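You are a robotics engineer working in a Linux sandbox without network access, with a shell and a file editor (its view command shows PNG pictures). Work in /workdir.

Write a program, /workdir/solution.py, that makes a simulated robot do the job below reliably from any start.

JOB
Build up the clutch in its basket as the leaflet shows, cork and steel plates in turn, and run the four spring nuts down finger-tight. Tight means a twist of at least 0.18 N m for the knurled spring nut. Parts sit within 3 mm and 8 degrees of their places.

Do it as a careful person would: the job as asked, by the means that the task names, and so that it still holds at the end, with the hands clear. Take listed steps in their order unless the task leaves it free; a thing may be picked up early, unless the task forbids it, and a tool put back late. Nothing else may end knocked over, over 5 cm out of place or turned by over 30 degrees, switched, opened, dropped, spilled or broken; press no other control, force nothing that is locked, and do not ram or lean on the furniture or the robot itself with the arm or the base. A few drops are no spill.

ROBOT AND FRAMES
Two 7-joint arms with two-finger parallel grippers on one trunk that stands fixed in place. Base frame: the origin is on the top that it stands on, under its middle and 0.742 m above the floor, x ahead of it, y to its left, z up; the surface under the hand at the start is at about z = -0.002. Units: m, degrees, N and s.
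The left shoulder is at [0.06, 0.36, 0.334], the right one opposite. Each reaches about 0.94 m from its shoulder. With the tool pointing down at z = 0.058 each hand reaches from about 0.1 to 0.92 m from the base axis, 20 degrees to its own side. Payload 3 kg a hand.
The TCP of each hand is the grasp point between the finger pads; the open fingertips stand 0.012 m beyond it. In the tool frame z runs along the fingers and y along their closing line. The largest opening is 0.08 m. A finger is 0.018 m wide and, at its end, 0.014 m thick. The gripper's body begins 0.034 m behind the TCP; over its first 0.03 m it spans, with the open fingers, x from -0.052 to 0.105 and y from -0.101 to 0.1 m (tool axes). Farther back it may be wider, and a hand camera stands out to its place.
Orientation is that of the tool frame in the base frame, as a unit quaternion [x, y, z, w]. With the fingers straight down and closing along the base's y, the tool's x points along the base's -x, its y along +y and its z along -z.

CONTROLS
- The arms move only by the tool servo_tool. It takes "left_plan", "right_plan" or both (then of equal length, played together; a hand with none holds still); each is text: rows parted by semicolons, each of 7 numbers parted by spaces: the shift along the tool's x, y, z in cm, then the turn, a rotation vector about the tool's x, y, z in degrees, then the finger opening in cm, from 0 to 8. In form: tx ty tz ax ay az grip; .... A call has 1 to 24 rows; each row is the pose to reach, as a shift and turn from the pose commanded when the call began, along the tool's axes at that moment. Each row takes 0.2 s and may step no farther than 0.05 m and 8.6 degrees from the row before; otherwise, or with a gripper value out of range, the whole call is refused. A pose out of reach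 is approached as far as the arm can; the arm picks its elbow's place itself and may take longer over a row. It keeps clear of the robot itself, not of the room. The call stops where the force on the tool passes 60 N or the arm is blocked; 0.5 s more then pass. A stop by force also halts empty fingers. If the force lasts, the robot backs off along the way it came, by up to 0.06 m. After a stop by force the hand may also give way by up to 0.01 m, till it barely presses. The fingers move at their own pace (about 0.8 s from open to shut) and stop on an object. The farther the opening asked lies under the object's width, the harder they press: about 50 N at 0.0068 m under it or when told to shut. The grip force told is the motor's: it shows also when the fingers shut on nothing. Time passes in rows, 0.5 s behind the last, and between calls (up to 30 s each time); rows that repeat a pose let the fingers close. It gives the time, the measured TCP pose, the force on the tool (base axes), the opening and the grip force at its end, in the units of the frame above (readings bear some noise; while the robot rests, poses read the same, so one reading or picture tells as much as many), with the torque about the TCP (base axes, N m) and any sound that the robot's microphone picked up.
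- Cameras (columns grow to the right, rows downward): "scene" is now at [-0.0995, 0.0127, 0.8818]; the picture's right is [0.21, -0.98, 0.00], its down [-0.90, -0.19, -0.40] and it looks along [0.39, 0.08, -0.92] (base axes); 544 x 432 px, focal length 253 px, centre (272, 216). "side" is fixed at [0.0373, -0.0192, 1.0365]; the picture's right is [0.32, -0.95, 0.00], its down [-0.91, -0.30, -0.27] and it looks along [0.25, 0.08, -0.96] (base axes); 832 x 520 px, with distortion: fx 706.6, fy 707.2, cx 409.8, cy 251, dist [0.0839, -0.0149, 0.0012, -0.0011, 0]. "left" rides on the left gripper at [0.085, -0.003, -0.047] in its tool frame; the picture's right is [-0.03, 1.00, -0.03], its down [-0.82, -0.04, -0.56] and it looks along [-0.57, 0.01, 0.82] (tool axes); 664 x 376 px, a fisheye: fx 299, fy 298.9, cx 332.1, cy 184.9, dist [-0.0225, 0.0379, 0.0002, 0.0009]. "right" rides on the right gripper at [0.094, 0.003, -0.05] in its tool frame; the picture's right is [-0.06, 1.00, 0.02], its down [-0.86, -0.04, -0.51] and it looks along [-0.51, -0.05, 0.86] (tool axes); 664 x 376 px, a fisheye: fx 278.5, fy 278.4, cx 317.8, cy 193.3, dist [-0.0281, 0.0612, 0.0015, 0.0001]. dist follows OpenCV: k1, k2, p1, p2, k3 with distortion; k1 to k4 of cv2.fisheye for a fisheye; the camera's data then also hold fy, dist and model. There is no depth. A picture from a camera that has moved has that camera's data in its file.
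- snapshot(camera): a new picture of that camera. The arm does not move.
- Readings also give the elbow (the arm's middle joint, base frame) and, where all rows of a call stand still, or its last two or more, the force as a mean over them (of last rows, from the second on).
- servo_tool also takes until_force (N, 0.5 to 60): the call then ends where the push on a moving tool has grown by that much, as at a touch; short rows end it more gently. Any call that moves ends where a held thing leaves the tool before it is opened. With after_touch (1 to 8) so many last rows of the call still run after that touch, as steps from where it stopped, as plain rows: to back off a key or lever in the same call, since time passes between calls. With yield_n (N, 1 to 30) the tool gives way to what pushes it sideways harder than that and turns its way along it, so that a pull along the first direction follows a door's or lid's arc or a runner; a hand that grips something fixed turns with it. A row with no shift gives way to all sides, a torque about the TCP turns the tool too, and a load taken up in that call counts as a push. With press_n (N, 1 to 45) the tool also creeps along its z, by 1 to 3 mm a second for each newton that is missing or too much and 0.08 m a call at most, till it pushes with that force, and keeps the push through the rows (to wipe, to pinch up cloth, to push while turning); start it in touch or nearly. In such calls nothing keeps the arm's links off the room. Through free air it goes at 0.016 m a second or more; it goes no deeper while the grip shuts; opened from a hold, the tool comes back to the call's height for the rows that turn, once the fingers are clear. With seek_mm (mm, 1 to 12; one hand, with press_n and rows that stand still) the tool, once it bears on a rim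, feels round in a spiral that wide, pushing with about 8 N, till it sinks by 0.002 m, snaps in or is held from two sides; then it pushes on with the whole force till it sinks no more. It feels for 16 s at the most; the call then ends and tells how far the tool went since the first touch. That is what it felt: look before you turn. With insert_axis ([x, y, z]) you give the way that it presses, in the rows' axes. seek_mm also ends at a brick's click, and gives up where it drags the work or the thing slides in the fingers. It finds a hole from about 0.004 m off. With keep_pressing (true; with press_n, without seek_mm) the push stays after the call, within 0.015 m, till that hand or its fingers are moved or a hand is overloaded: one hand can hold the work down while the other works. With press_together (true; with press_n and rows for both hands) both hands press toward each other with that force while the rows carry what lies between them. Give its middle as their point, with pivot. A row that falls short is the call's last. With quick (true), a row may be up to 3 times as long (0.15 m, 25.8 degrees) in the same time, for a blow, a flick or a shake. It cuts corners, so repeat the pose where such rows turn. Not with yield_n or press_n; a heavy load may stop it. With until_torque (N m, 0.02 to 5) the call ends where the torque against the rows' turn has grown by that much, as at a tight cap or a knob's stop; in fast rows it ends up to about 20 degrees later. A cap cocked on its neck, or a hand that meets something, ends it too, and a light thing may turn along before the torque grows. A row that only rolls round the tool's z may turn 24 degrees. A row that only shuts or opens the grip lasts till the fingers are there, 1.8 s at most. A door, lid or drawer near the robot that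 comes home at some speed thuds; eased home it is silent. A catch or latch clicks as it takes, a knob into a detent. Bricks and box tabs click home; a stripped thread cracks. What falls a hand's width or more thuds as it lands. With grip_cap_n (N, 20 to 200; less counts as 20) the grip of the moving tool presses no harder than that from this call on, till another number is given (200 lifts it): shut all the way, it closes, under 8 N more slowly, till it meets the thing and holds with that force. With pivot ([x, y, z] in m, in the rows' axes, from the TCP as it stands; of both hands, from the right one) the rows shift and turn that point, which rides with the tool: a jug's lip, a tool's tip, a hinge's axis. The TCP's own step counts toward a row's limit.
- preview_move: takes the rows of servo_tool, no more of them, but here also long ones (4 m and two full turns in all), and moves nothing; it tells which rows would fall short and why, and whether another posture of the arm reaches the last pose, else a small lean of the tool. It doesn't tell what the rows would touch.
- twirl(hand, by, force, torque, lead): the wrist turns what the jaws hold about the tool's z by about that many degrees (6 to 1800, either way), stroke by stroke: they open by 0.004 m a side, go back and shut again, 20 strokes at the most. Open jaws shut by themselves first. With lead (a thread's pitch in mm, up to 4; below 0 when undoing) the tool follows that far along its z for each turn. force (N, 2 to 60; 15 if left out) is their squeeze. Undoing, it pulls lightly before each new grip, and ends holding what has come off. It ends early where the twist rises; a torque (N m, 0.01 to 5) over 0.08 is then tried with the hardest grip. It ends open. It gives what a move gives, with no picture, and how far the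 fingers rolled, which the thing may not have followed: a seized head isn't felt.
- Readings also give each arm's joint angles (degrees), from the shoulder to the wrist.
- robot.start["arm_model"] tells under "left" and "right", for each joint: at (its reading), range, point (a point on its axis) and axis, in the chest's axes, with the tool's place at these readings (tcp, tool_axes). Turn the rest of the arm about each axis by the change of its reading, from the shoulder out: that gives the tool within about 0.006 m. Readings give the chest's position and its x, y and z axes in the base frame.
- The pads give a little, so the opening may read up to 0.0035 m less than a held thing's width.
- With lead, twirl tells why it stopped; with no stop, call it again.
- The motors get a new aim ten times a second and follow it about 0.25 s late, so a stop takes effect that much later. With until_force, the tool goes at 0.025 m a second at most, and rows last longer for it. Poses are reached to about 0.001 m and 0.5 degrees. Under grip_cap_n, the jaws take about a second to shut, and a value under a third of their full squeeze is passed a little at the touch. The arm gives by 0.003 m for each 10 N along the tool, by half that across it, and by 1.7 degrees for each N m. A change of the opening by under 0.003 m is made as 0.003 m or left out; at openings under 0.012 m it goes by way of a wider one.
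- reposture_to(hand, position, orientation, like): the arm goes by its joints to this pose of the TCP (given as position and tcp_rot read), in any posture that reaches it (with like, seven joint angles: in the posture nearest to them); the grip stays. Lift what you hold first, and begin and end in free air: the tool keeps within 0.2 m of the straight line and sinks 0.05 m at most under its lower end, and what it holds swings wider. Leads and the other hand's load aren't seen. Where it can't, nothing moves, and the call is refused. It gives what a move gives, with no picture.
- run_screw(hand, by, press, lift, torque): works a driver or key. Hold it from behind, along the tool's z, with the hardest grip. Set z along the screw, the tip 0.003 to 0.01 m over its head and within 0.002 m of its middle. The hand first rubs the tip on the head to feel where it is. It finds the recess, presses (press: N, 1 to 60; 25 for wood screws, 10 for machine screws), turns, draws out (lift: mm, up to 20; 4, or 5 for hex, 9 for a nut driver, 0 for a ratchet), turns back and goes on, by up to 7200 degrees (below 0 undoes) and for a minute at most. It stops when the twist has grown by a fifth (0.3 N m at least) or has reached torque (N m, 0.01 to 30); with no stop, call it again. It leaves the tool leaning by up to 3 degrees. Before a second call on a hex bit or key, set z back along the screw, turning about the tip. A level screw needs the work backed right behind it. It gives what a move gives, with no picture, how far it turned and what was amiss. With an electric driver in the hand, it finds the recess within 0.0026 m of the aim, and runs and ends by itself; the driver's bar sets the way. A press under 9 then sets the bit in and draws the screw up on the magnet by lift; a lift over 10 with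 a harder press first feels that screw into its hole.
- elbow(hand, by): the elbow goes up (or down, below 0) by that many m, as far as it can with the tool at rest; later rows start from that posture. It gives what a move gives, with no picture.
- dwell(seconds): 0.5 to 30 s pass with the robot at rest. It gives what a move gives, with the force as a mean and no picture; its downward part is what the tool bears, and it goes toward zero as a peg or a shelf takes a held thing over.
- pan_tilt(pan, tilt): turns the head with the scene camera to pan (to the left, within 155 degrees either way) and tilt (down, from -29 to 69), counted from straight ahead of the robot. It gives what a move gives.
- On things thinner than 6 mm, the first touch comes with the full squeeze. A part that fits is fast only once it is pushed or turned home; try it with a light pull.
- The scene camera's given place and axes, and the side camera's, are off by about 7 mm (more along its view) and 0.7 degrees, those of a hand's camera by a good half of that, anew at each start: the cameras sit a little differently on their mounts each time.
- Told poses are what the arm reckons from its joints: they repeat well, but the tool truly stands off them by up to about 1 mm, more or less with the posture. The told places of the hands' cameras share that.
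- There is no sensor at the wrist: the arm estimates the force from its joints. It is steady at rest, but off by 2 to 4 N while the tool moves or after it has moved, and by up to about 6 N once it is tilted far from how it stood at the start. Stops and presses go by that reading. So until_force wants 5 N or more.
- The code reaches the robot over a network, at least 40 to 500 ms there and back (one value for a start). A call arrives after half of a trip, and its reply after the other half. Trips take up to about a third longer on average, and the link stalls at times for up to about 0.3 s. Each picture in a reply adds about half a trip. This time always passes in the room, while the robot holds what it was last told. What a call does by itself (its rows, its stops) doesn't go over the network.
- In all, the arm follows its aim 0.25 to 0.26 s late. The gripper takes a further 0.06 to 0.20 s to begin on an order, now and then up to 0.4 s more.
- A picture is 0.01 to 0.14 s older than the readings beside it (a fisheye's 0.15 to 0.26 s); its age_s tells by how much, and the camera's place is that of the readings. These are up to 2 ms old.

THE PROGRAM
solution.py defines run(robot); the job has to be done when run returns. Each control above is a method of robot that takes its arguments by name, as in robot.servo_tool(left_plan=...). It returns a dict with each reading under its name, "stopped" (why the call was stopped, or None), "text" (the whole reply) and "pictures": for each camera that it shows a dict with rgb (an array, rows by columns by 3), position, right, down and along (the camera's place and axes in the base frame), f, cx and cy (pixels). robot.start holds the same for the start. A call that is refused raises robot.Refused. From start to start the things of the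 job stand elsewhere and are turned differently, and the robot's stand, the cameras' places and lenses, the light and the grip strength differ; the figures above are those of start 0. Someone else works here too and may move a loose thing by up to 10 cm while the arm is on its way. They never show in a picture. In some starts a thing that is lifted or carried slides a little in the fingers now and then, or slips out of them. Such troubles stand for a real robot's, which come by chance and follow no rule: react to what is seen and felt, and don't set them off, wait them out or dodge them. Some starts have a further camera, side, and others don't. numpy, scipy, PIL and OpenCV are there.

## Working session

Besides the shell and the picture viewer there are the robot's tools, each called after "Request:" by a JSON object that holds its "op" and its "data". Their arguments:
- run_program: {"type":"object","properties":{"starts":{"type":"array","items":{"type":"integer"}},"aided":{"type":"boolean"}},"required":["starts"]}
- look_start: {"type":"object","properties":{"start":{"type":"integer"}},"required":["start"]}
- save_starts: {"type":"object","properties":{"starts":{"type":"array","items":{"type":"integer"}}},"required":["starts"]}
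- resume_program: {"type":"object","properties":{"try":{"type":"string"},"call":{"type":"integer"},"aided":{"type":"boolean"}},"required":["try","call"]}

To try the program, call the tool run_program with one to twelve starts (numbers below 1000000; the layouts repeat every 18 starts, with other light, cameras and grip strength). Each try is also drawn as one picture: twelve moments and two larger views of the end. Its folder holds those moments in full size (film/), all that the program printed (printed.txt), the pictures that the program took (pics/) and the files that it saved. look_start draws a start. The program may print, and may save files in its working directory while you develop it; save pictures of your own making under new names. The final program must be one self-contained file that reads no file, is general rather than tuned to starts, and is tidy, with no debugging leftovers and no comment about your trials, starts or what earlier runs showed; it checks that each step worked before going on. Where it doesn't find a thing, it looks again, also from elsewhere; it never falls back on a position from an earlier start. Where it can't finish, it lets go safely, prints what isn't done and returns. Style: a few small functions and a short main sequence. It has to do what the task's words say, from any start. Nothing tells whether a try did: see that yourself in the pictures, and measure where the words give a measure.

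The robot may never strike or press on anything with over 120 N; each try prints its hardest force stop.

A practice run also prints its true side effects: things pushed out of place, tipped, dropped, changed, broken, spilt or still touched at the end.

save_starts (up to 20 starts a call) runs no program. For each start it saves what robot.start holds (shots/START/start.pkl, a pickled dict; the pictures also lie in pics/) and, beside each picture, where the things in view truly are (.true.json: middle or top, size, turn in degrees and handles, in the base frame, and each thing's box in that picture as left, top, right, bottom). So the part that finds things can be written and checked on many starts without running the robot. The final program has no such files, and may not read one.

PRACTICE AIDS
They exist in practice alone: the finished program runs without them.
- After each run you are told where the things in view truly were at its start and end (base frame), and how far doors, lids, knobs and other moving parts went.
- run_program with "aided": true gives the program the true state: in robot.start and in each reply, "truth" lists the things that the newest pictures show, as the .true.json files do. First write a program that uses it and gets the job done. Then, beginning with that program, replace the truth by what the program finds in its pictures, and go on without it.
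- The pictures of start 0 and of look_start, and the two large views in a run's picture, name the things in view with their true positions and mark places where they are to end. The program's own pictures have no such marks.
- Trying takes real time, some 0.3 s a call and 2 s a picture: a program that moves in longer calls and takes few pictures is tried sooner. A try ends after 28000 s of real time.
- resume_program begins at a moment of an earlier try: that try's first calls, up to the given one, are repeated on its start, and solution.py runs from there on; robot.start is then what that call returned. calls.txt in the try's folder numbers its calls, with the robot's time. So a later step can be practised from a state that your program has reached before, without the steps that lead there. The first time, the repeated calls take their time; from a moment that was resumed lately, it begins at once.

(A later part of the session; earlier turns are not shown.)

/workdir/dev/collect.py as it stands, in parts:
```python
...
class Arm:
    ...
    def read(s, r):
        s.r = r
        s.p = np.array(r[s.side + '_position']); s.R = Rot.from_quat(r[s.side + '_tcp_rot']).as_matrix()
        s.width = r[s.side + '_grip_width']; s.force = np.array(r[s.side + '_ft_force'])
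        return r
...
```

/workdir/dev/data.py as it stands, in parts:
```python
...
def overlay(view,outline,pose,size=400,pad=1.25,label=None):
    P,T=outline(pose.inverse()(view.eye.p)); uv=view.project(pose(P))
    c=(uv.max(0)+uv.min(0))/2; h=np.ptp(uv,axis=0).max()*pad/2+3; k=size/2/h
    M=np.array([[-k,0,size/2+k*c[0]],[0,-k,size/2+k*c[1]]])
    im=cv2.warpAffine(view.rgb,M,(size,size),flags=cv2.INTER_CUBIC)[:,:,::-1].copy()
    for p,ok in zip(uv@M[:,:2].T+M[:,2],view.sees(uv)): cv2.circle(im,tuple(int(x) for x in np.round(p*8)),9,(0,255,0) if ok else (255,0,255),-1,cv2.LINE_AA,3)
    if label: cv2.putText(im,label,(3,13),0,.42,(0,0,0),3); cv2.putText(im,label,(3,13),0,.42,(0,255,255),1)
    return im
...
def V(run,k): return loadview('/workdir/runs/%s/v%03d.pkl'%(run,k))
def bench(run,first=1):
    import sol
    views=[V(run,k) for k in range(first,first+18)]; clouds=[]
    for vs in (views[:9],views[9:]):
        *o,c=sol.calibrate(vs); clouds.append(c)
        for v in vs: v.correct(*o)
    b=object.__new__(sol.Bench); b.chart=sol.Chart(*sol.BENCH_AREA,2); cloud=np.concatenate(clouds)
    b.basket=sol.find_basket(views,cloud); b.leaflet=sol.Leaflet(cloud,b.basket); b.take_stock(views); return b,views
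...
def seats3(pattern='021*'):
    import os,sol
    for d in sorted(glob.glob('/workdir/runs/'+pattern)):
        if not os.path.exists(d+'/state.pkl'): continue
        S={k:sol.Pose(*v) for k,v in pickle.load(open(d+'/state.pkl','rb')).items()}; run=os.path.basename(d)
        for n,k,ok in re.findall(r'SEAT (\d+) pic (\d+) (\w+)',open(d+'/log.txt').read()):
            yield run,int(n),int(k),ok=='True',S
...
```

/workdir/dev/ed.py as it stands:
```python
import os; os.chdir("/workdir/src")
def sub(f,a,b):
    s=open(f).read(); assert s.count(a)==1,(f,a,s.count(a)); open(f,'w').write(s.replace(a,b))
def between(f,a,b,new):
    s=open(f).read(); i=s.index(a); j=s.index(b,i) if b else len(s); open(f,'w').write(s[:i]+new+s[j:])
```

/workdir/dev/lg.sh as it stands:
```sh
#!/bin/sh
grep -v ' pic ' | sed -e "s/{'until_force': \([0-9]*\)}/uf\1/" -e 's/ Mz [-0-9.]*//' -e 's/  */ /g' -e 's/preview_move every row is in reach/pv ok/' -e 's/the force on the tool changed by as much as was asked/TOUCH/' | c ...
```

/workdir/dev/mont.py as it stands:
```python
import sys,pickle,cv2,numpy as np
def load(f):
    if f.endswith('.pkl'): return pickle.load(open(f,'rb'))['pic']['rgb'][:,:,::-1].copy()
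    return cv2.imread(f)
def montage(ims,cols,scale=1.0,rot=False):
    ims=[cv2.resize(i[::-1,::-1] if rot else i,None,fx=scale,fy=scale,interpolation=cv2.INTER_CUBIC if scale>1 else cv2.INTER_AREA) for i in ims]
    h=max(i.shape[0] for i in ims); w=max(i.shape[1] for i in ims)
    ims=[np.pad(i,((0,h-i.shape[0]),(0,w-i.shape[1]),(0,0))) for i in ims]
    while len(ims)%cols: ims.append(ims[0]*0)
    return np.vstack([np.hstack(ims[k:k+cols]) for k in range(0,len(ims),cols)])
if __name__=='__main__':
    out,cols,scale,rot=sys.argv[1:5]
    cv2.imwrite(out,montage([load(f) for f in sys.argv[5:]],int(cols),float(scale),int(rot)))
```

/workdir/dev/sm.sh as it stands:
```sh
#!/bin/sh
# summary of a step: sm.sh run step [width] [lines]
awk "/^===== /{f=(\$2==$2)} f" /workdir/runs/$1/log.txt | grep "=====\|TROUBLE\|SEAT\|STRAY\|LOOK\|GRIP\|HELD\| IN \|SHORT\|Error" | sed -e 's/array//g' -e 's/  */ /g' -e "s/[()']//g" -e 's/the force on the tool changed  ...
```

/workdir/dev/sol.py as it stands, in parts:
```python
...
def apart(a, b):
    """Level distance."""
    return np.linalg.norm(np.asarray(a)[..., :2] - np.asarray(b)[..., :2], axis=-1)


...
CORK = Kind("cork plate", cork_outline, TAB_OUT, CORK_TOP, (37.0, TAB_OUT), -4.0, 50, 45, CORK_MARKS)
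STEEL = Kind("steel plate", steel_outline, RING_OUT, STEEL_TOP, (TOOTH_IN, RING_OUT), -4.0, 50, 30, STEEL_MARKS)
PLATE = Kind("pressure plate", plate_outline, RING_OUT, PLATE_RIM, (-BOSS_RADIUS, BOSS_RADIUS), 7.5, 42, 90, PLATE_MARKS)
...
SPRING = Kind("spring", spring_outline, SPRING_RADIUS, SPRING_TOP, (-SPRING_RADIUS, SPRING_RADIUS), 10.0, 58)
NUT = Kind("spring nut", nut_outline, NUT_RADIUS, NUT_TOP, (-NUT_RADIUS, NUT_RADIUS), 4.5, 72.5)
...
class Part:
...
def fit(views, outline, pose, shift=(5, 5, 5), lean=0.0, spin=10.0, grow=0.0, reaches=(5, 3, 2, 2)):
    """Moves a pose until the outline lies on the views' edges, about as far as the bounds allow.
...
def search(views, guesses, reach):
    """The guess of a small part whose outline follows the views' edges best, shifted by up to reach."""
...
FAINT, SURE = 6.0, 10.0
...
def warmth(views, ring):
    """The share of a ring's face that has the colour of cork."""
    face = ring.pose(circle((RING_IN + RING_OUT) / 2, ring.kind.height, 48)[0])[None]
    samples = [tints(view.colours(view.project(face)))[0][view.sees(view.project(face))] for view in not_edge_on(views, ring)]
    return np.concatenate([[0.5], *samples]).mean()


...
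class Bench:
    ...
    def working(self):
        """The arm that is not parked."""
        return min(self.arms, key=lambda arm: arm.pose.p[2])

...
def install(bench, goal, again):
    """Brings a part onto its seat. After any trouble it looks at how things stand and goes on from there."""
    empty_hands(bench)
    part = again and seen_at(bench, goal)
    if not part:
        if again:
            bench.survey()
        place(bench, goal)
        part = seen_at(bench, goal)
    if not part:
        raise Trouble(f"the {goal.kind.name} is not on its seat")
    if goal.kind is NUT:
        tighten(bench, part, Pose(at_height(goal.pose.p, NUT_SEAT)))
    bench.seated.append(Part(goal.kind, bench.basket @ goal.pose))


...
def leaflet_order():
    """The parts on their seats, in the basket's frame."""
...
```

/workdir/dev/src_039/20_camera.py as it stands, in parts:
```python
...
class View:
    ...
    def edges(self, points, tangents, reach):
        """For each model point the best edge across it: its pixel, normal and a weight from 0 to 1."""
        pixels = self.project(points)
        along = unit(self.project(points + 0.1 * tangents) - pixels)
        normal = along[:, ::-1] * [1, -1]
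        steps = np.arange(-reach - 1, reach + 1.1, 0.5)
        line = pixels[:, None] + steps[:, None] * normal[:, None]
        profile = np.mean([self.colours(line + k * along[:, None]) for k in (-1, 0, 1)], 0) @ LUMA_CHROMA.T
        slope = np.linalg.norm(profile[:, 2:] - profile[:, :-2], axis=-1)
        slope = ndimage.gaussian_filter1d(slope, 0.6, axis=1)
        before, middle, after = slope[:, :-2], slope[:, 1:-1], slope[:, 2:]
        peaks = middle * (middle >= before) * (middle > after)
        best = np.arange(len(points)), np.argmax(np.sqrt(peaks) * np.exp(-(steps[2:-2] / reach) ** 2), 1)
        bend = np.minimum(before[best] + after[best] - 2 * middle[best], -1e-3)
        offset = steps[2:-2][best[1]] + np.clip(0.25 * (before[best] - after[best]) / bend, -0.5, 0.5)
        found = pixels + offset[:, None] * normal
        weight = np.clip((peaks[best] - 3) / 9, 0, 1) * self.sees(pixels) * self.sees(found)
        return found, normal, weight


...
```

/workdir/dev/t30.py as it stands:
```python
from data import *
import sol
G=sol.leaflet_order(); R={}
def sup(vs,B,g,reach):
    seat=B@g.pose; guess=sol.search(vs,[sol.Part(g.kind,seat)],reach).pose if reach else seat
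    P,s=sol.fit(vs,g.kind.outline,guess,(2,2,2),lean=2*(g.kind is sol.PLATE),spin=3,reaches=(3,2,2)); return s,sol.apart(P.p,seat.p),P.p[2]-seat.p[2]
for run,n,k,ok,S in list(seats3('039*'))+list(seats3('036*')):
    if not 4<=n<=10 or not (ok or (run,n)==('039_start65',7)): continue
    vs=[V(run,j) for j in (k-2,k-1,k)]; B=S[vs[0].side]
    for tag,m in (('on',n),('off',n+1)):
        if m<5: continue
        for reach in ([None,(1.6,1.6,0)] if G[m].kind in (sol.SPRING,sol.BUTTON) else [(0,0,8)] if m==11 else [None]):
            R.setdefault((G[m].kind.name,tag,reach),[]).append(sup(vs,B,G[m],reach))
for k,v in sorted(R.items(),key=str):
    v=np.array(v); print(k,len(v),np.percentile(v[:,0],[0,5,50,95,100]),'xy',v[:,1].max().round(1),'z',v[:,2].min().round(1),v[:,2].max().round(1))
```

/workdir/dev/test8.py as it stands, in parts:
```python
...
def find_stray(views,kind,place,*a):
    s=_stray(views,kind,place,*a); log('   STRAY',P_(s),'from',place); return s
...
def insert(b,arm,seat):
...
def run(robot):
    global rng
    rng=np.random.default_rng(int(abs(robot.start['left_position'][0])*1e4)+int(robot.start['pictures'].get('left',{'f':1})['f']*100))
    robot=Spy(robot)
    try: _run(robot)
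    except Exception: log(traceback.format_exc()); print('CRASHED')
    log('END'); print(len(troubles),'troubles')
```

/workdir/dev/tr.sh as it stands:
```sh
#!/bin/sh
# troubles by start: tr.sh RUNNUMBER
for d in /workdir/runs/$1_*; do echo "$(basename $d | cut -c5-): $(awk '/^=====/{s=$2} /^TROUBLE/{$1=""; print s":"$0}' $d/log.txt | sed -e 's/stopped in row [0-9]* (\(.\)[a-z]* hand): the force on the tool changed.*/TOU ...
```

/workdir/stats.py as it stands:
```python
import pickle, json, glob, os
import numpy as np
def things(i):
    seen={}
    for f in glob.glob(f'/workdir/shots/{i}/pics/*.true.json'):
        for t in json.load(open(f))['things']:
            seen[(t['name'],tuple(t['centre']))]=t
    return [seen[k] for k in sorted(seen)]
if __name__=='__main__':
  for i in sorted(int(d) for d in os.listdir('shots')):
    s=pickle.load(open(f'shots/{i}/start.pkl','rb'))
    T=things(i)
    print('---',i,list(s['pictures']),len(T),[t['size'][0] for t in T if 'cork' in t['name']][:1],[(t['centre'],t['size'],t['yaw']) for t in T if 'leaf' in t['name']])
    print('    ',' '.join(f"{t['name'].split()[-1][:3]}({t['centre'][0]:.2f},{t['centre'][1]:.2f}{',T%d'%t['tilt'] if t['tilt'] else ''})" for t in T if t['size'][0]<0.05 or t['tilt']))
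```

```bash
cd /workdir/dev; cat > t31.py <<'EOF'
from data import *
import sol
G=sol.leaflet_order(); R={}
for run,n,k,ok,S in list(seats3('039*'))+list(seats3('036*'))+list(seats3('023*')):
    if (run,n,k)==('039_start65',7,266):
        vs=[V(run,j) for j in (k-2,k-1,k)]; B=S[vs[0].side]; P=sol.fit(vs,sol.SPRING.outline,sol.search(vs,[sol.Part(sol.SPRING,B@G[7].pose)],(1.6,1.6,0)).pose,(2,2,2),spin=3,reaches=(3,2,2))[0]
        cv2.imwrite('../v/a.png',np.hstack([overlay(v,sol.SPRING.outline,P,280,1.8) for v in vs]))
    if n not in (4,5) or not ok: continue
    vs=[V(run,j) for j in (k-2,k-1,k)]; B=S[vs[0].side]
    R.setdefault(n,[]).append(sol.warmth(vs,sol.Part(sol.PLATE,B@G[5].pose)))
for k,v in R.items(): print(k,len(v),np.percentile(v,[0,5,50,95,100]))
EOF
python3 t31.py
```

```text
4 36 [0.47 0.69 0.78 0.85 0.9 ]
5 35 [0.   0.   0.01 0.08 0.1 ]
```

View /workdir/v/a.png

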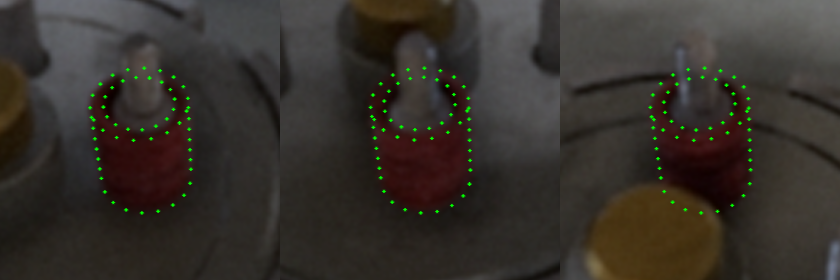

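```bash
cd /workdir && python3 - <<'EOF'
import sys; sys.path.insert(0,'dev')
from ed import *
sub('20_camera.py','''        slope = np.linalg.norm(profile[:, 2:] - profile[:, :-2], axis=-1)
        slope = ndimage.gaussian_filter1d(slope, 0.6, axis=1)
''','''        brightness = np.clip(profile[..., 0].mean() / 80, 0.5, 1)
        slope = np.linalg.norm(profile[:, 2:] - profile[:, :-2], axis=-1) / brightness
        slope = ndimage.gaussian_filter1d(slope, 0.6, axis=1)
''')
EOF
sh dev/build.sh dev/spy.py dev/test8.py; cd dev; python3 t30.py
```

```text
('pressure plate', 'off', None) 24 [0.24 0.26 0.31 0.35 0.38] xy 0.7 z -0.0 1.1
('pressure plate', 'on', None) 24 [0.44 0.45 0.49 0.53 0.55] xy 0.7 z -0.6 0.4
('spring nut', 'off', (0, 0, 8)) 24 [0.13 0.19 0.26 0.34 0.38] xy 0.7 z -9.0 8.0
('spring', 'off', (1.6, 1.6, 0)) 98 [0.14 0.16 0.23 0.3  0.32] xy 3.4 z -1.4 1.4
('spring', 'off', None) 98 [0.13 0.14 0.19 0.25 0.31] xy 1.7 z -1.0 1.7
('spring', 'on', (1.6, 1.6, 0)) 98 [0.53 0.56 0.63 0.69 0.71] xy 1.6 z -1.5 0.2
('spring', 'on', None) 98 [0.5  0.56 0.63 0.69 0.7 ] xy 1.1 z -1.5 0.2
('thrust button', 'off', (1.6, 1.6, 0)) 24 [0.07 0.07 0.12 0.19 0.24] xy 4.5 z -1.7 0.6
('thrust button', 'off', None) 24 [0.06 0.07 0.1  0.12 0.14] xy 1.6 z -2.2 0.5
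('thrust button', 'on', (1.6, 1.6, 0)) 24 [0.6  0.61 0.69 0.76 0.79] xy 1.6 z -1.4 -0.2
('thrust button', 'on', None) 24 [0.29 0.59 0.69 0.77 0.78] xy 1.3 z -1.4 -0.2
```

```bash
cd /workdir && python3 - <<'EOF'
import sys; sys.path.insert(0,'dev')
from ed import *
between('80_build.py','    if kind in (CORK, STEEL):\n        part = Part','def stroke','''    if kind.marks and (warmth(views, Part(kind, seat)) > 0.35) != (kind is CORK):
        return None
    if kind in (CORK, STEEL):
        return Part(kind, seat) if find_stray(views, kind, seat.p, 70, bench.working.basket).score < FAINT else None
    guess = seat if kind is PLATE else search(views, [Part(kind, seat)], (0, 0, 8) if kind is NUT else (1.6, 1.6, 0)).pose
    pose, support = fit(views, kind.outline, guess, (2, 2, 2), lean=2 * (kind is PLATE), spin=3, reaches=(3, 2, 2))
    good = support > 0.4 and apart(pose.p, seat.p) < 2.5 and -7 < pose.p[2] - seat.p[2] < 2.5 and pose.tilt < 3
    return Part(kind, pose) if good else None


''')
EOF
sh dev/build.sh dev/spy.py dev/test8.py; cd dev; cat > t32.py <<'EOF'
exec(open('t30.py').read().split('for run')[0])
last=None
for run,n,k,ok,S in list(seats3('039*'))+list(seats3('036*')):
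    if n<10 or not ok: continue
    vs=[V(run,j) for j in (k-2,k-1,k)]; B=S[vs[0].side]
    for tag,m in (('on%d'%(last==(run,n)),n),('off',n+1)):
        if 11<=m<15: R.setdefault(tag,[]).append(sup(vs,B,G[m],(0,0,8)))
    last=run,n
for k,v in R.items():
    v=np.array(v); print(k,len(v),np.percentile(v[:,0],[0,5,50,95,100]),'z',np.percentile(v[:,2],[0,5,50,95,100]))
    if k=='off': print(v[np.argsort(-v[:,0])[:8]][:,[0,2]].T)
EOF
python3 t32.py
```

```text
off 168 [0.11 0.2  0.29 0.37 0.46] z [-9.04 -8.09 -5.4  -2.48  9.06]
[[ 0.46  0.43  0.42  0.42  0.4   0.4   0.38  0.38]
 [-5.49 -5.11 -5.22 -6.84 -6.7  -3.96 -5.08 -4.43]]
on0 94 [0.66 0.71 0.79 0.84 0.86] z [-0.85 -0.71  0.3   1.26  1.82]
on1 96 [0.64 0.68 0.76 0.81 0.84] z [-6.01 -5.64 -5.33 -4.96 -1.13]
```

```bash
cd /workdir && python3 - <<'EOF'
import sys; sys.path.insert(0,'dev')
from ed import *
sub('80_build.py','''    good = support > 0.4 and apart(pose.p, seat.p) < 2.5 and -7 < pose.p[2] - seat.p[2] < 2.5 and pose.tilt < 3
    return Part(kind, pose) if good else None
''','''    home = apart(pose.p, seat.p) < 2.5 and pose.p[2] < seat.p[2] + 2.5 and pose.tilt < 3
    return Part(kind, pose) if home and support > (0.55 if kind is NUT else 0.4) else None
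''')
EOF
sh dev/sm.sh 039_start56 14 130 12 | grep "LOOK"; sed -i 's/^DROP=0$/DROP=0.6/' dev/test8.py; sed -i "s/^    log('END'); print(len(troubles),'troubles')/    log('END')/" dev/test8.py; sh dev/build.sh dev/spy.py dev/test8.py; echo "ATTEMPTS=7" >> solution.py; df -h /workdir | tail -1; du -sh runs
```

```text
 LOOK pic 153 nut [ 386 -384 -2] t0 s13.4 -> nut [ 386 -383 -1] t0 s22.9 [nut, [-0.44, 0.05, -0.1 ], 0]
 LOOK pic 182 nut [ 387 -383 -1] t0 s12.5 -> nut [ 388 -382 -1] t0 s23.7 [nut, [0.18, 0.08, 0. ], 0]
/dev/vda        252G   14G   68G  17% /
12G	runs
```

Request:
{"op": "run_program", "data": {"starts": [72,73,74,76,77,78,79,82,84,87], "aided": true}}

```text
start 72: the program ran to its end; ended at 7350 s after 3420 calls; force stops 0; side effects: none; picture: runs/040_start72/film.png
truly, at the start (base frame, m): cork-lined plate middle [0.244, 0.252, 0.019], turned -91.0 degrees; toothed steel plate middle [0.251, -0.239, 0.018], turned -81.0 degrees; cork-lined plate middle [0.251, 0.387, 0.019], turned -85.0 degrees; toothed steel plate middle [0.362, -0.244, 0.018], turned -106.0 degrees; cork-lined plate middle [0.385, 0.37, 0.019], turned -89.0 degrees; pressure plate middle [0.376, 0.251, 0.025], turned -94.0 degrees; brass thrust button middle [0.424, 0.056, 0.008], turned 25.0 degrees; clutch spring middle [0.315, 0.118, 0.008], turned 43.0 degrees; clutch spring middle [0.165, 0.083, 0.008], turned 96.0 degrees; clutch spring middle [0.407, -0.006, 0.008], turned 95.0 degrees; clutch spring middle [0.228, -0.325, 0.008], turned -78.0 degrees; knurled spring nut middle [0.386, 0.147, 0.004], turned 120.0 degrees; knurled spring nut middle [0.131, -0.199, 0.004], turned 5.0 degrees; knurled spring nut middle [0.439, 0.12, 0.004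], turned 47.0 degrees; knurled spring nut middle [0.373, -0.075, 0.018], turned -105.0 degrees; clutch pack leaflet middle [0.572, 0.084, 0.138], turned -91.0 degrees
truly, at the end (base frame, m): cork-lined plate middle [0.246, 0.072, 0.026], turned 89.0 degrees; toothed steel plate middle [0.247, 0.072, 0.029], turned -59.0 degrees; cork-lined plate middle [0.245, 0.072, 0.031], turned -136.0 degrees; toothed steel plate middle [0.246, 0.072, 0.034], turned -150.0 degrees; cork-lined plate middle [0.246, 0.072, 0.036], turned -91.0 degrees; pressure plate middle [0.245, 0.071, 0.046], turned 179.0 degrees; brass thrust button middle [0.246, 0.071, 0.054], turned 178.0 degrees; clutch spring middle [0.274, 0.071, 0.052], turned 55.0 degrees; clutch spring middle [0.218, 0.072, 0.052], turned 81.0 degrees; clutch spring middle [0.246, 0.044, 0.052], turned -147.0 degrees; clutch spring middle [0.247, 0.1, 0.052], turned -108.0 degrees; knurled spring nut middle [0.218, 0.072, 0.068], turned 51.0 degrees; knurled spring nut middle [-0.061, -0.263, 0.007], turned -79.0 degrees; knurled spring nut middle [0.246, 0.044, 0.068], turned 26.0 degrees; knurled spring nut middle [0.274, 0.072, 0.068], turned 109.0 degrees
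Stopped: no loose spring nut is in sight. Not done: spring nut.

start 73: the program ran to its end; ended at 4213 s after 2458 calls; force stops 0; side effects: none; picture: runs/040_start73/film.png
truly, at the start (base frame, m): cork-lined plate middle [0.242, 0.199, 0.019], turned -83.0 degrees; toothed steel plate middle [0.275, -0.298, 0.018], turned -84.0 degrees; cork-lined plate middle [0.243, 0.337, 0.019], turned -96.0 degrees; toothed steel plate middle [0.429, -0.289, 0.018], turned -94.0 degrees; cork-lined plate middle [0.368, 0.335, 0.019], turned -87.0 degrees; pressure plate middle [0.385, 0.188, 0.026], turned -78.0 degrees; brass thrust button middle [0.436, -0.044, 0.009], turned 6.0 degrees; clutch spring middle [0.342, 0.043, 0.009], turned 75.0 degrees; clutch spring middle [0.396, 0.112, 0.009], turned -18.0 degrees; clutch spring middle [0.294, -0.146, 0.024], turned -11.0 degrees; clutch spring middle [0.154, -0.119, 0.009], turned 170.0 degrees; knurled spring nut middle [0.419, -0.019, 0.004], turned 53.0 degrees; knurled spring nut middle [0.331, -0.071, 0.004], turned -32.0 degrees; knurled spring nut middle [0.514, -0.233, 0.004], turned 133.0 degrees; knurled spring nut middle [0.22, -0.074, 0.004], turned 179.0 degrees; clutch pack leaflet middle [0.579, 0.094, 0.122], turned -87.0 degrees
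truly, at the end (base frame, m): cork-lined plate middle [0.262, 0.015, 0.027], turned 138.0 degrees; toothed steel plate middle [0.261, 0.015, 0.03], turned -57.0 degrees; cork-lined plate middle [0.262, 0.016, 0.032], turned -132.0 degrees; toothed steel plate middle [0.261, 0.015, 0.035], turned -117.0 degrees; cork-lined plate middle [0.261, 0.015, 0.037], turned -42.0 degrees; pressure plate middle [0.262, 0.015, 0.047], turned 92.0 degrees; brass thrust button middle [0.266, 0.013, 0.066], turned -131.0 degrees; clutch spring middle [0.263, -0.012, 0.053], turned -76.0 degrees; clutch spring middle [0.233, 0.015, 0.053], turned 56.0 degrees; clutch spring middle [0.289, 0.016, 0.053], turned -9.0 degrees; clutch spring middle [0.26, 0.044, 0.053], turned -120.0 degrees; knurled spring nut middle [0.26, 0.043, 0.069], turned -143.0 degrees; knurled spring nut middle [0.289, 0.016, 0.069], turned 177.0 degrees; knurled spring nut middle [0.263, -0.013, 0.074], turned 145.0 degrees; knurled spring nut middle [0.233, 0.014, 0.069], turned -60.0 degrees
Stopped: something is in the way beside the spring nut. Not done: spring nut.

start 74: the program ran to its end; ended at 4859 s after 2709 calls; force stops 0; side effects: none; picture: runs/040_start74/film.png
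truly, at the start (base frame, m): cork-lined plate middle [0.274, 0.19, 0.014], turned -100.0 degrees; toothed steel plate middle [0.244, -0.283, 0.013], turned -103.0 degrees; cork-lined plate middle [0.289, 0.342, 0.014], turned -82.0 degrees; toothed steel plate middle [0.394, -0.292, 0.013], turned -98.0 degrees; cork-lined plate middle [0.44, 0.332, 0.014], turned -80.0 degrees; pressure plate middle [0.427, 0.183, 0.021], turned -96.0 degrees; brass thrust button middle [0.068, -0.115, 0.004], turned -77.0 degrees; clutch spring middle [0.128, 0.063, 0.004], turned 151.0 degrees; clutch spring middle [0.302, -0.179, 0.019], turned -48.0 degrees; clutch spring middle [0.456, -0.19, 0.004], turned -26.0 degrees; clutch spring middle [0.147, -0.045, 0.004], turned 69.0 degrees; knurled spring nut middle [0.363, 0.017, -0.001], turned 19.0 degrees; knurled spring nut middle [0.409, -0.045, -0.001], turned 40.0 degrees; knurled spring nut middle [0.341, 0.107, -0.001], turned -27.0 degrees; knurled spring nut middle [0.386, -0.383, -0.001], turned 84.0 degrees; clutch pack leaflet middle [0.591, -0.082, 0.129], turned -95.0 degrees
truly, at the end (base frame, m): cork-lined plate middle [0.262, 0.028, 0.022], turned -50.0 degrees; toothed steel plate middle [0.261, 0.028, 0.025], turned -156.0 degrees; cork-lined plate middle [0.262, 0.028, 0.027], turned -49.0 degrees; toothed steel plate middle [0.261, 0.029, 0.03], turned 55.0 degrees; cork-lined plate middle [0.262, 0.029, 0.032], turned 176.0 degrees; pressure plate middle [0.262, 0.028, 0.043], turned -4.0 degrees; brass thrust button middle [0.262, 0.028, 0.05], turned -30.0 degrees; clutch spring middle [0.29, 0.026, 0.048], turned -60.0 degrees; clutch spring middle [0.347, -0.076, 0.001], turned -119.0 degrees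; clutch spring middle [0.456, -0.19, 0.004], turned -26.0 degrees; clutch spring middle [0.234, 0.031, 0.048], turned 121.0 degrees; knurled spring nut middle [0.357, -0.021, -0.001], turned 21.0 degrees; knurled spring nut middle [0.409, -0.045, -0.001], turned 40.0 degrees; knurled spring nut middle [0.295, 0.089, -0.001], turned -28.0 degrees; knurled spring nut middle [0.386, -0.383, -0.001], turned 84.0 degrees
Stopped: something is in the way beside the spring. Not done: spring, spring, spring nut, spring nut, spring nut, spring nut.

start 76: the program ran to its end; ended at 4770 s after 2696 calls; force stops 0; side effects: none; picture: runs/040_start76/film.png
truly, at the start (base frame, m): cork-lined plate middle [0.301, 0.194, 0.017], turned -90.0 degrees; toothed steel plate middle [0.242, -0.297, 0.016], turned -92.0 degrees; cork-lined plate middle [0.305, 0.344, 0.017], turned -102.0 degrees; toothed steel plate middle [0.399, -0.316, 0.016], turned -109.0 degrees; cork-lined plate middle [0.445, 0.293, 0.017], turned -101.0 degrees; pressure plate middle [0.436, 0.174, 0.024], turned -101.0 degrees; brass thrust button middle [0.412, 0.026, 0.007], turned 7.0 degrees; clutch spring middle [0.243, -0.377, 0.007], turned -22.0 degrees; clutch spring middle [0.388, -0.241, 0.004], turned -7.0 degrees; clutch spring middle [0.287, -0.086, 0.007], turned -81.0 degrees; clutch spring middle [0.178, -0.049, 0.007], turned 180.0 degrees; knurled spring nut middle [0.163, -0.2, 0.002], turned -137.0 degrees; knurled spring nut middle [0.136, -0.16, 0.002], turned 74.0 degrees; knurled spring nut middle [0.155, 0.097, 0.002], turned 162.0 degrees; knurled spring nut middle [0.146, -0.003, 0.002], turned -6.0 degrees; clutch pack leaflet middle [0.604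, -0.051, 0.135], turned -98.0 degrees
truly, at the end (base frame, m): cork-lined plate middle [0.283, 0.01, 0.025], turned -97.0 degrees; toothed steel plate middle [0.283, 0.01, 0.028], turned 22.0 degrees; cork-lined plate middle [0.283, 0.011, 0.035], turned -141.0 degrees; toothed steel plate middle [0.283, 0.01, 0.033], turned -156.0 degrees; cork-lined plate middle [0.283, 0.011, 0.03], turned 83.0 degrees; pressure plate middle [0.283, 0.011, 0.045], turned 173.0 degrees; brass thrust button middle [0.32, 0.046, 0.046], turned 138.0 degrees; clutch spring middle [0.243, -0.377, 0.007], turned -22.0 degrees; clutch spring middle [0.388, -0.241, 0.004], turned -7.0 degrees; clutch spring middle [0.287, -0.086, 0.007], turned -81.0 degrees; clutch spring middle [0.178, -0.049, 0.007], turned 180.0 degrees; knurled spring nut middle [0.163, -0.2, 0.002], turned -137.0 degrees; knurled spring nut middle [0.136, -0.16, 0.002], turned 74.0 degrees; knurled spring nut middle [0.128, 0.111, 0.002], turned 129.0 degrees; knurled spring nut middle [0.146, -0.003, 0.002], turned -6.0 degrees
Stopped: no loose thrust button is in sight. Not done: thrust button, spring, spring, spring, spring, spring nut, spring nut, spring nut, spring nut.

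start 77: the program ran to its end; ended at 6222 s after 3461 calls; force stops 0; side effects: none; picture: runs/040_start77/film.png
truly, at the start (base frame, m): cork-lined plate middle [0.257, 0.152, 0.018], turned -89.0 degrees; toothed steel plate middle [0.314, -0.328, 0.017], turned -87.0 degrees; cork-lined plate middle [0.262, 0.286, 0.018], turned -92.0 degrees; toothed steel plate middle [0.439, -0.317, 0.017], turned -87.0 degrees; cork-lined plate middle [0.381, 0.281, 0.018], turned -87.0 degrees; pressure plate middle [0.402, 0.138, 0.025], turned -82.0 degrees; brass thrust button middle [0.224, -0.212, 0.007], turned -150.0 degrees; clutch spring middle [0.53, -0.256, 0.007], turned 115.0 degrees; clutch spring middle [0.533, -0.358, 0.007], turned 154.0 degrees; clutch spring middle [0.434, -0.077, 0.007], turned -149.0 degrees; clutch spring middle [0.471, -0.129, 0.022], turned 46.0 degrees; knurled spring nut middle [0.246, 0.039, 0.003], turned -95.0 degrees; knurled spring nut middle [0.368, 0.046, 0.003], turned 93.0 degrees; knurled spring nut middle [0.44, 0.018, 0.003], turned 119.0 degrees; knurled spring nut middle [0.376, -0.003, 0.003], turned -42.0 degrees; clutch pack leaflet middle [0.619, 0.004, 0.128], turned -86.0 degrees
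truly, at the end (base frame, m): cork-lined plate middle [0.292, -0.019, 0.026], turned 94.0 degrees; toothed steel plate middle [0.293, -0.018, 0.028], turned -86.0 degrees; cork-lined plate middle [0.292, -0.018, 0.031], turned 139.0 degrees; toothed steel plate middle [0.294, -0.018, 0.033], turned -146.0 degrees; cork-lined plate middle [0.293, -0.018, 0.036], turned -86.0 degrees; pressure plate middle [0.292, -0.018, 0.046], turned -87.0 degrees; brass thrust button middle [0.292, -0.018, 0.053], turned 82.0 degrees; clutch spring middle [0.291, 0.01, 0.051], turned -72.0 degrees; clutch spring middle [0.295, -0.046, 0.051], turned -101.0 degrees; clutch spring middle [0.265, -0.02, 0.051], turned -143.0 degrees; clutch spring middle [0.321, -0.016, 0.051], turned 94.0 degrees; knurled spring nut middle [0.321, -0.017, 0.067], turned -121.0 degrees; knurled spring nut middle [0.291, 0.009, 0.067], turned 143.0 degrees; knurled spring nut middle [0.295, -0.046, 0.067], turned -103.0 degrees; knurled spring nut middle [0.265, -0.02, 0.067], turned 90.0 degrees

start 78: the program ran to its end; ended at 6655 s after 3092 calls; force stops 0; side effects: cl plate0 on the floor; picture: runs/040_start78/film.png
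truly, at the start (base frame, m): cork-lined plate middle [0.296, 0.17, 0.014], turned -82.0 degrees; toothed steel plate middle [0.289, -0.314, 0.013], turned -83.0 degrees; cork-lined plate middle [0.308, 0.312, 0.014], turned -90.0 degrees; toothed steel plate middle [0.464, -0.314, 0.013], turned -85.0 degrees; cork-lined plate middle [0.439, 0.304, 0.014], turned -93.0 degrees; pressure plate middle [0.428, 0.165, 0.021], turned -97.0 degrees; brass thrust button middle [0.461, -0.057, 0.004], turned 60.0 degrees; clutch spring middle [0.403, -0.175, 0.02], turned -167.0 degrees; clutch spring middle [0.215, -0.095, 0.004], turned 5.0 degrees; clutch spring middle [0.341, -0.088, 0.004], turned -150.0 degrees; clutch spring middle [0.307, -0.134, 0.02], turned 56.0 degrees; knurled spring nut middle [0.227, 0.021, -0.001], turned 157.0 degrees; knurled spring nut middle [0.462, 0.035, -0.001], turned 94.0 degrees; knurled spring nut middle [0.191, 0.062, -0.001], turned -170.0 degrees; knurled spring nut middle [0.207, -0.152, -0.001], turned 77.0 degrees; clutch pack leaflet middle [0.641, 0.012, 0.134], turned -89.0 degrees
truly, at the end (base frame, m): cork-lined plate middle [-0.399, -0.206, -0.745], turned -149.0 degrees; toothed steel plate middle [0.304, -0.001, 0.026], turned 31.0 degrees; cork-lined plate middle [0.303, -0.003, 0.023], turned -44.0 degrees; toothed steel plate middle [0.303, -0.002, 0.031], turned -29.0 degrees; cork-lined plate middle [0.303, -0.002, 0.029], turned -44.0 degrees; pressure plate middle [0.428, 0.165, 0.021], turned -97.0 degrees; brass thrust button middle [0.461, -0.057, 0.004], turned 60.0 degrees; clutch spring middle [0.404, -0.182, 0.02], turned -156.0 degrees; clutch spring middle [0.185, -0.082, 0.004], turned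 3.0 degrees; clutch spring middle [0.341, -0.088, 0.004], turned -150.0 degrees; clutch spring middle [0.425, -0.124, 0.02], turned 24.0 degrees; knurled spring nut middle [0.227, 0.021, -0.001], turned 157.0 degrees; knurled spring nut middle [0.462, 0.035, -0.001], turned 94.0 degrees; knurled spring nut middle [0.191, 0.062, -0.001], turned -170.0 degrees; knurled spring nut middle [0.207, -0.152, -0.001], turned 77.0 degrees
Stopped: no loose cork plate is in sight. Not done: cork plate, pressure plate, thrust button, spring, spring, spring, spring, spring nut, spring nut, spring nut, spring nut.

start 79: the program ran to its end; ended at 5618 s after 3169 calls; force stops 1, the hardest at 60 N; side effects: none; picture: runs/040_start79/film.png
truly, at the start (base frame, m): cork-lined plate middle [0.259, 0.249, 0.011], turned -83.0 degrees; toothed steel plate middle [0.241, -0.231, 0.01], turned -91.0 degrees; cork-lined plate middle [0.27, 0.377, 0.011], turned -93.0 degrees; toothed steel plate middle [0.374, -0.23, 0.01], turned -88.0 degrees; cork-lined plate middle [0.405, 0.395, 0.011], turned -91.0 degrees; pressure plate middle [0.415, 0.244, 0.018], turned -88.0 degrees; brass thrust button middle [0.312, 0.017, 0.001], turned -106.0 degrees; clutch spring middle [0.263, -0.073, 0.016], turned -65.0 degrees; clutch spring middle [0.205, -0.309, 0.001], turned 156.0 degrees; clutch spring middle [0.46, 0.016, 0.001], turned 21.0 degrees; clutch spring middle [0.471, -0.025, 0.001], turned 89.0 degrees; knurled spring nut middle [0.391, 0.085, -0.004], turned 69.0 degrees; knurled spring nut middle [0.169, -0.077, -0.004], turned -101.0 degrees; knurled spring nut middle [0.386, 0.131, -0.004], turned 145.0 degrees; knurled spring nut middle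 [0.327, 0.123, -0.004], turned 75.0 degrees; clutch pack leaflet middle [0.586, 0.077, 0.125], turned -91.0 degrees
truly, at the end (base frame, m): cork-lined plate middle [0.26, 0.083, 0.019], turned -46.0 degrees; toothed steel plate middle [0.26, 0.082, 0.022], turned -1.0 degrees; cork-lined plate middle [0.259, 0.084, 0.025], turned -136.0 degrees; toothed steel plate middle [0.259, 0.083, 0.027], turned 60.0 degrees; cork-lined plate middle [0.259, 0.083, 0.03], turned -47.0 degrees; pressure plate middle [0.259, 0.083, 0.04], turned 179.0 degrees; brass thrust button middle [0.259, 0.083, 0.047], turned -150.0 degrees; clutch spring middle [0.231, 0.083, 0.045], turned 12.0 degrees; clutch spring middle [0.26, 0.112, 0.045], turned -55.0 degrees; clutch spring middle [0.288, 0.083, 0.045], turned -58.0 degrees; clutch spring middle [0.259, 0.055, 0.045], turned 29.0 degrees; knurled spring nut middle [0.231, 0.083, 0.062], turned -170.0 degrees; knurled spring nut middle [0.236, -0.017, -0.001], turned -43.0 degrees; knurled spring nut middle [0.288, 0.082, 0.062], turned -87.0 degrees; knurled spring nut middle [0.279, 0.103, 0.041], turned 82.0 degrees
Stopped: stopped in row 1 (left hand): the force on the tool changed by as much as was asked; the commanded pose now lies on the row's line, as far along as the tool got. Not done: spring nut, spring nut.

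start 82: the program ran to its end; ended at 6223 s after 3489 calls; force stops 0; side effects: none; picture: runs/040_start82/film.png
truly, at the start (base frame, m): cork-lined plate middle [0.256, 0.254, 0.012], turned -100.0 degrees; toothed steel plate middle [0.3, -0.236, 0.011], turned -85.0 degrees; cork-lined plate middle [0.238, 0.393, 0.012], turned -82.0 degrees; toothed steel plate middle [0.431, -0.229, 0.011], turned -100.0 degrees; cork-lined plate middle [0.394, 0.412, 0.012], turned -81.0 degrees; pressure plate middle [0.425, 0.254, 0.019], turned -77.0 degrees; brass thrust button middle [0.22, -0.172, 0.002], turned -25.0 degrees; clutch spring middle [0.455, 0.123, 0.002], turned 142.0 degrees; clutch spring middle [0.159, 0.057, 0.002], turned -138.0 degrees; clutch spring middle [0.334, -0.333, 0.002], turned 50.0 degrees; clutch spring middle [0.347, -0.07, 0.018], turned 107.0 degrees; knurled spring nut middle [0.155, 0.231, -0.003], turned 82.0 degrees; knurled spring nut middle [0.192, -0.084, -0.003], turned -177.0 degrees; knurled spring nut middle [0.367, 0.042, -0.003], turned -98.0 degrees; knurled spring nut middle [0.302, 0.001, -0.003], turned 76.0 degrees; clutch pack leaflet middle [0.609, 0.103, 0.122], turned -85.0 degrees
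truly, at the end (base frame, m): cork-lined plate middle [0.283, 0.076, 0.022], turned 50.0 degrees; toothed steel plate middle [0.284, 0.076, 0.024], turned -115.0 degrees; cork-lined plate middle [0.284, 0.076, 0.027], turned -40.0 degrees; toothed steel plate middle [0.284, 0.076, 0.029], turned 125.0 degrees; cork-lined plate middle [0.284, 0.077, 0.032], turned -130.0 degrees; pressure plate middle [0.283, 0.077, 0.043], turned -175.0 degrees; brass thrust button middle [0.283, 0.077, 0.05], turned -140.0 degrees; clutch spring middle [0.281, 0.106, 0.048], turned 75.0 degrees; clutch spring middle [0.313, 0.079, 0.048], turned -50.0 degrees; clutch spring middle [0.286, 0.046, 0.048], turned 112.0 degrees; clutch spring middle [0.254, 0.074, 0.048], turned 67.0 degrees; knurled spring nut middle [0.254, 0.074, 0.065], turned 165.0 degrees; knurled spring nut middle [0.313, 0.079, 0.065], turned -153.0 degrees; knurled spring nut middle [0.281, 0.106, 0.065], turned 152.0 degrees; knurled spring nut middle [0.31, 0.06, 0.047], turned -76.0 degrees
Stopped: stopped in row 1 (left hand): the force on the tool changed by as much as was asked; the commanded pose now lies on the row's line, as far along as the tool got. Not done: spring nut.

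start 84: the program ran to its end; ended at 2628 s after 1349 calls; force stops 0; side effects: none; picture: runs/040_start84/film.png
truly, at the start (base frame, m): cork-lined plate middle [0.271, 0.201, 0.019], turned -92.0 degrees; toothed steel plate middle [0.273, -0.274, 0.018], turned -75.0 degrees; cork-lined plate middle [0.312, 0.352, 0.019], turned -103.0 degrees; toothed steel plate middle [0.433, -0.28, 0.018], turned -90.0 degrees; cork-lined plate middle [0.438, 0.347, 0.019], turned -90.0 degrees; pressure plate middle [0.433, 0.199, 0.026], turned -86.0 degrees; brass thrust button middle [0.32, -0.118, 0.025], turned -131.0 degrees; clutch spring middle [0.193, 0.023, 0.009], turned -37.0 degrees; clutch spring middle [0.413, -0.114, 0.025], turned -99.0 degrees; clutch spring middle [0.228, 0.108, 0.006], turned 53.0 degrees; clutch spring middle [0.259, -0.041, 0.009], turned 168.0 degrees; knurled spring nut middle [0.445, -0.047, 0.004], turned -13.0 degrees; knurled spring nut middle [0.282, 0.11, 0.004], turned -9.0 degrees; knurled spring nut middle [0.433, -0.359, 0.004], turned -113.0 degrees; knurled spring nut middle [0.204, -0.044, 0.004], turned -114.0 degrees; clutch pack leaflet middle [0.614, -0.001, 0.126], turned -90.0 degrees
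truly, at the end (base frame, m): cork-lined plate middle [0.295, 0.033, 0.029], turned 135.0 degrees; toothed steel plate middle [0.296, 0.032, 0.031], turned -30.0 degrees; cork-lined plate middle [0.296, 0.033, 0.034], turned 134.0 degrees; toothed steel plate middle [0.296, 0.034, 0.037], turned 30.0 degrees; cork-lined plate middle [0.296, 0.033, 0.04], turned 179.0 degrees; pressure plate middle [0.295, 0.033, 0.05], turned -1.0 degrees; brass thrust button middle [0.295, 0.033, 0.058], turned 104.0 degrees; clutch spring middle [0.059, -0.007, 0.006], turned -115.0 degrees; clutch spring middle [0.295, 0.063, 0.056], turned -11.0 degrees; clutch spring middle [0.266, 0.034, 0.056], turned 126.0 degrees; clutch spring middle [0.325, 0.033, 0.056], turned -172.0 degrees; knurled spring nut middle [0.445, -0.047, 0.004], turned -13.0 degrees; knurled spring nut middle [0.433, -0.359, 0.004], turned -113.0 degrees; knurled spring nut middle [0.204, -0.044, 0.004], turned -114.0 degrees
Stopped: the right hand fell short. Not done: spring, spring nut, spring nut, spring nut, spring nut.

start 87: the program ran to its end; ended at 3062 s after 1637 calls; force stops 0; side effects: cl button was dropped, not set down; picture: runs/040_start87/film.png
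truly, at the start (base frame, m): cork-lined plate middle [0.273, 0.25, 0.016], turned -92.0 degrees; toothed steel plate middle [0.245, -0.231, 0.015], turned -89.0 degrees; cork-lined plate middle [0.282, 0.394, 0.016], turned -90.0 degrees; toothed steel plate middle [0.376, -0.244, 0.015], turned -100.0 degrees; cork-lined plate middle [0.414, 0.391, 0.016], turned -94.0 degrees; pressure plate middle [0.405, 0.243, 0.023], turned -87.0 degrees; brass thrust button middle [0.29, -0.149, 0.006], turned 131.0 degrees; clutch spring middle [0.292, 0.158, 0.003], turned 163.0 degrees; clutch spring middle [0.343, 0.119, 0.006], turned 33.0 degrees; clutch spring middle [0.144, -0.141, 0.006], turned 4.0 degrees; clutch spring middle [0.488, -0.233, 0.006], turned -55.0 degrees; knurled spring nut middle [0.156, 0.188, 0.001], turned 116.0 degrees; knurled spring nut middle [0.16, -0.025, 0.001], turned -37.0 degrees; knurled spring nut middle [0.284, -0.313, 0.001], turned 79.0 degrees; knurled spring nut middle [0.164, 0.06, 0.001], turned 63.0 degrees; clutch pack leaflet middle [0.586, 0.047, 0.126], turned -94.0 degrees
truly, at the end (base frame, m): cork-lined plate middle [0.268, 0.084, 0.025], turned -93.0 degrees; toothed steel plate middle [0.269, 0.084, 0.028], turned -3.0 degrees; cork-lined plate middle [0.269, 0.083, 0.031], turned 132.0 degrees; toothed steel plate middle [0.268, 0.083, 0.033], turned -33.0 degrees; cork-lined plate middle [0.269, 0.083, 0.036], turned 87.0 degrees; pressure plate middle [0.269, 0.085, 0.046], turned -93.0 degrees; brass thrust button middle [0.307, -0.154, 0.005], turned 30.0 degrees; clutch spring middle [0.343, 0.119, 0.006], turned 33.0 degrees; clutch spring middle [0.144, -0.141, 0.006], turned 4.0 degrees; clutch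 spring middle [0.488, -0.233, 0.006], turned -55.0 degrees; knurled spring nut middle [0.156, 0.188, 0.001], turned 116.0 degrees; knurled spring nut middle [0.16, -0.025, 0.001], turned -37.0 degrees; knurled spring nut middle [0.284, -0.313, 0.001], turned 79.0 degrees; knurled spring nut middle [0.164, 0.06, 0.001], turned 63.0 degrees
Stopped: something is in the way beside the thrust button. Not done: thrust button, spring, spring, spring, spring, spring nut, spring nut, spring nut, spring nut.
```

```bash
cd /workdir; cat runs/040_*/log.txt | awk '/^=====/{k=$3 $4} /TEST drop/{n[k]++} END{for(i in n) printf "%s:%d ", i,n[i]; print ""}'; cat runs/03[69]_*/log.txt runs/023_*/log.txt | awk '/^=====/{k=$3 $4} /slipped out/{n[k]++} END{for(i in n) printf "real %s:%d ", i,n[i]; print ""}'; sh dev/tr.sh 040 | sed -e 's/[0-9x]*:TEST drop;//g' -e 's/thrust //g' -e 's/spring nut/nut/g' -e 's/ plate//g' -e 's/is not on its seat/unseated/g' -e 's/ is in sight//g' -e 's/ it found no way there; nothing move[d]*/noway/g'
```

```text
thrustbutton:8 steelplate:20 corkplate:23 springnut:17 spring:18 pressureplate:7 
real thrustbutton:1 real steelplate:2 real corkplate:11 real springnut:2 real spring:2 real pressureplate:4 
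start72: 6:button has slid in the fingers;6x14: no loose nut;
start73: 1: TOUCHr;1: TOUCHl;1:jaws missed the steel;13:nut has moved;6x14: inway;
start74: 2:cork slipped out;6:noway;2x8: inway;8:spring cannot be turned upright;6x9: inway;
start76: 2:cork has slid in the fingers;6x6: no loose button;
start77: 0:cork has slid in the fingers;2x6:button cannot be turned upright;
start78: 0:cork slipped out;7x4: no loose cork;
start79: 11: inway;12: inway;12: TOUCHl;12: TOUCHr;12: TOUCHl;12: TOUCHr;13: inway;13: TOUCHl;13: TOUCHr;13: TOUCHl;13: TOUCHr;13: TOUCHl;
start82: 4x6:noway;6:left arm finds no way;4x6:noway;6:left arm finds no way;6:noway;13: TOUCHl;13: inway;13:noway;3x14: TOUCHr;14: TOUCHl;2x14: TOUCHr;14: TOUCHl;
start84: 8: inway;9x10:right hand fell short;
start87: 6x6: inway;
```

```bash
cd /workdir; grep -B6 -A3 -m1 "right hand fell short" runs/040_start84/log.txt | grep -v "pic\|fit" | sh dev/lg.sh | cut -c1-170; grep -B3 -m3 "right hand fell short" runs/040_start84/log.txt | tail -3 | sh dev/lg.sh | cut -c1-150; tail -3 runs/040_start84/log.txt | sh dev/lg.sh | cut -c1-150; echo; grep -h -B2 "found no way" runs/040_start82/log.txt runs/039_start61/log.txt runs/039_start59/log.txt runs/040_start74/log.txt| grep servo | sh dev/lg.sh | sed -e 's/F \[[^]]*\]//' | cut -c1-150
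```

```text
 #1332 t2599 servo r [ 67.8 -11.4 27.3] h154.6 [ 0.23 -25.28] F [0.5, 1.0, 1.1] w24.9 0.1 [ 88 16 1 154 94 23 -158] 
 #1333 t2602 servo r uf7 [ 68.2 -11.2 13. ] h154.5 [ 0.1 -25.25] F [-0.8, 0.5, 0.7] w24.9 0.1 [ 88 19 1 153 97 23 -162] 
 #1334 t2603 servo r {'grip_cap_n': 30} [ 67.6 -11.3 13.1] h154.6 [ 0.31 -24.92] F [-0.3, 0.4, 1.7] w15.9 24.3 [ 88 19 1 153 98 22 -162] 
 GRIP sprin [59 -7 6] t90 s24.0 w15.9 [-15.08 -0.25 15.03] h-179.7 ax[51.96 0.22] s1.083
 #1335 t2606 servo r uf20 [ 67.4 -10.9 29.1] h154.5 [ 0.06 -24.89] F [1.2, 0.4, -5.0] w15.9 24.1 [ 88 16 1 154 93 22 -157] 
 #1336 t2607 servo r [ 67.4 -10.9 29.1] h154.6 [ 0.07 -24.87] F [1.4, -0.7, -5.5] w15.9 24.3 [ 88 16 1 154 93 22 -157] 
TROUBLE the right hand fell short
SHORT right [ 67.4 -10.9 120.46] h154.5 ax[-21.75 10.42] s1.000
 #1337 t2608 servo r [ 67.4 -10.9 29.1] h154.6 [ 0.07 -24.87] F [1.4, -0.9, -5.7] w15.9 23.9 [ 88 16 1 154 93 22 -157] 
TROUBLE the right hand fell short
SHORT right [ 67.4 -10.9 120.46] h154.6 ax[-21.73 10.41] s1.000
 #1338 t2609 servo r [ 67.4 -10.9 29.1] h154.6 [ 0.07 -24.87] F [1.4, -0.9, -5.8] w15.9 24.2 [ 88 16 1 154 93 22 -157] 
TROUBLE the right hand fell short
 #1348 t2626 servo r [ 334.4 -198.8 462.9] h75.6 [ 0.07 -7.2 ] F [-0.2, 0.4, 0.6] w23.7 0.1 [ 31 -47 -3 142 3 81 -47] 
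 #1349 t2628 servo r [ 379. -274.7 630.3] h44.9 [-0.06 -0.15] F [0.2, 0.6, -0.2] w23.7 0.1 [ 20 -32 -3 105 -1 107 -28] 
END

 #1091 t2069 servo l [272.8 -8. 189.8] h63.1 [ -0.13 -18.03]  w18.1 58.8 [157 42 -92 141 33 58 102] 
 #1092 t2071 servo l [319.8 0.3 230.1] h63.0 [ -0.11 -17.88]  w18.1 59.6 [153 41 -97 138 29 61 98] 
 #1093 t2072 servo l [319.7 0.3 230. ] h63.1 [ -0.09 -17.88]  w18.1 59.7 [153 41 -97 138 29 61 98] 
 #1094 t2074 servo l [319.7 0.3 230. ] h63.1 [ -0.09 -17.88]  w18.1 59.1 [153 41 -97 138 29 61 98] 
 #1095 t2076 servo l [319.7 0.3 230. ] h63.1 [ -0.09 -17.88]  w18.1 59.2 [153 41 -97 138 29 61 98] 
 #1096 t2077 servo l [319.7 0.3 230. ] h63.1 [ -0.09 -17.88]  w18.1 58.8 [153 41 -97 138 29 61 98] 
 #2532 t4601 servo l [375.3 81.5 289.2] h58.7 [ 0.27 -0.24]  w17.3 59.3 [-104 23 146 145 -16 55 112] 
 #2533 t4602 servo l [378.2 85. 292.9] h72.6 [-0.2 0.28]  w17.3 59.2 [-122 20 164 145 -6 54 119] 
 #633 t1225 servo r [466.3 -25.3 190. ] h0.3 [ 0.07 -25.29]  w14.8 32.0 [120 22 -75 144 10 13 40] 
 #634 t1228 servo r [319.9 0.9 230.5] h-0.1 [ -0.02 -24.96]  w14.8 31.9 [164 58 -97 150 57 43 22] 
 #568 t1043 servo l [242.2 44.7 190.6] h-49.7 [ 0.3 -10. ]  w14.8 42.6 [-58 50 108 162 -69 51 58] 
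 #569 t1045 servo l [319.8 0.1 230.2] h-49.8 [ 0.29 -10. ]  w14.8 41.7 [-50 48 104 147 -63 55 48] 
 #1346 t2521 servo l [ 67.7 -114.2 190.4] h-110.0 [ 0.07 -0.09]  w17.5 44.1 [ 1 10 87 141 -16 39 -10] 
 #1347 t2525 servo l [319.8 -0.1 230.4] h-110.0 [ 0.07 -0.09]  w17.5 44.5 [-52 31 106 143 -38 53 -28] 
```

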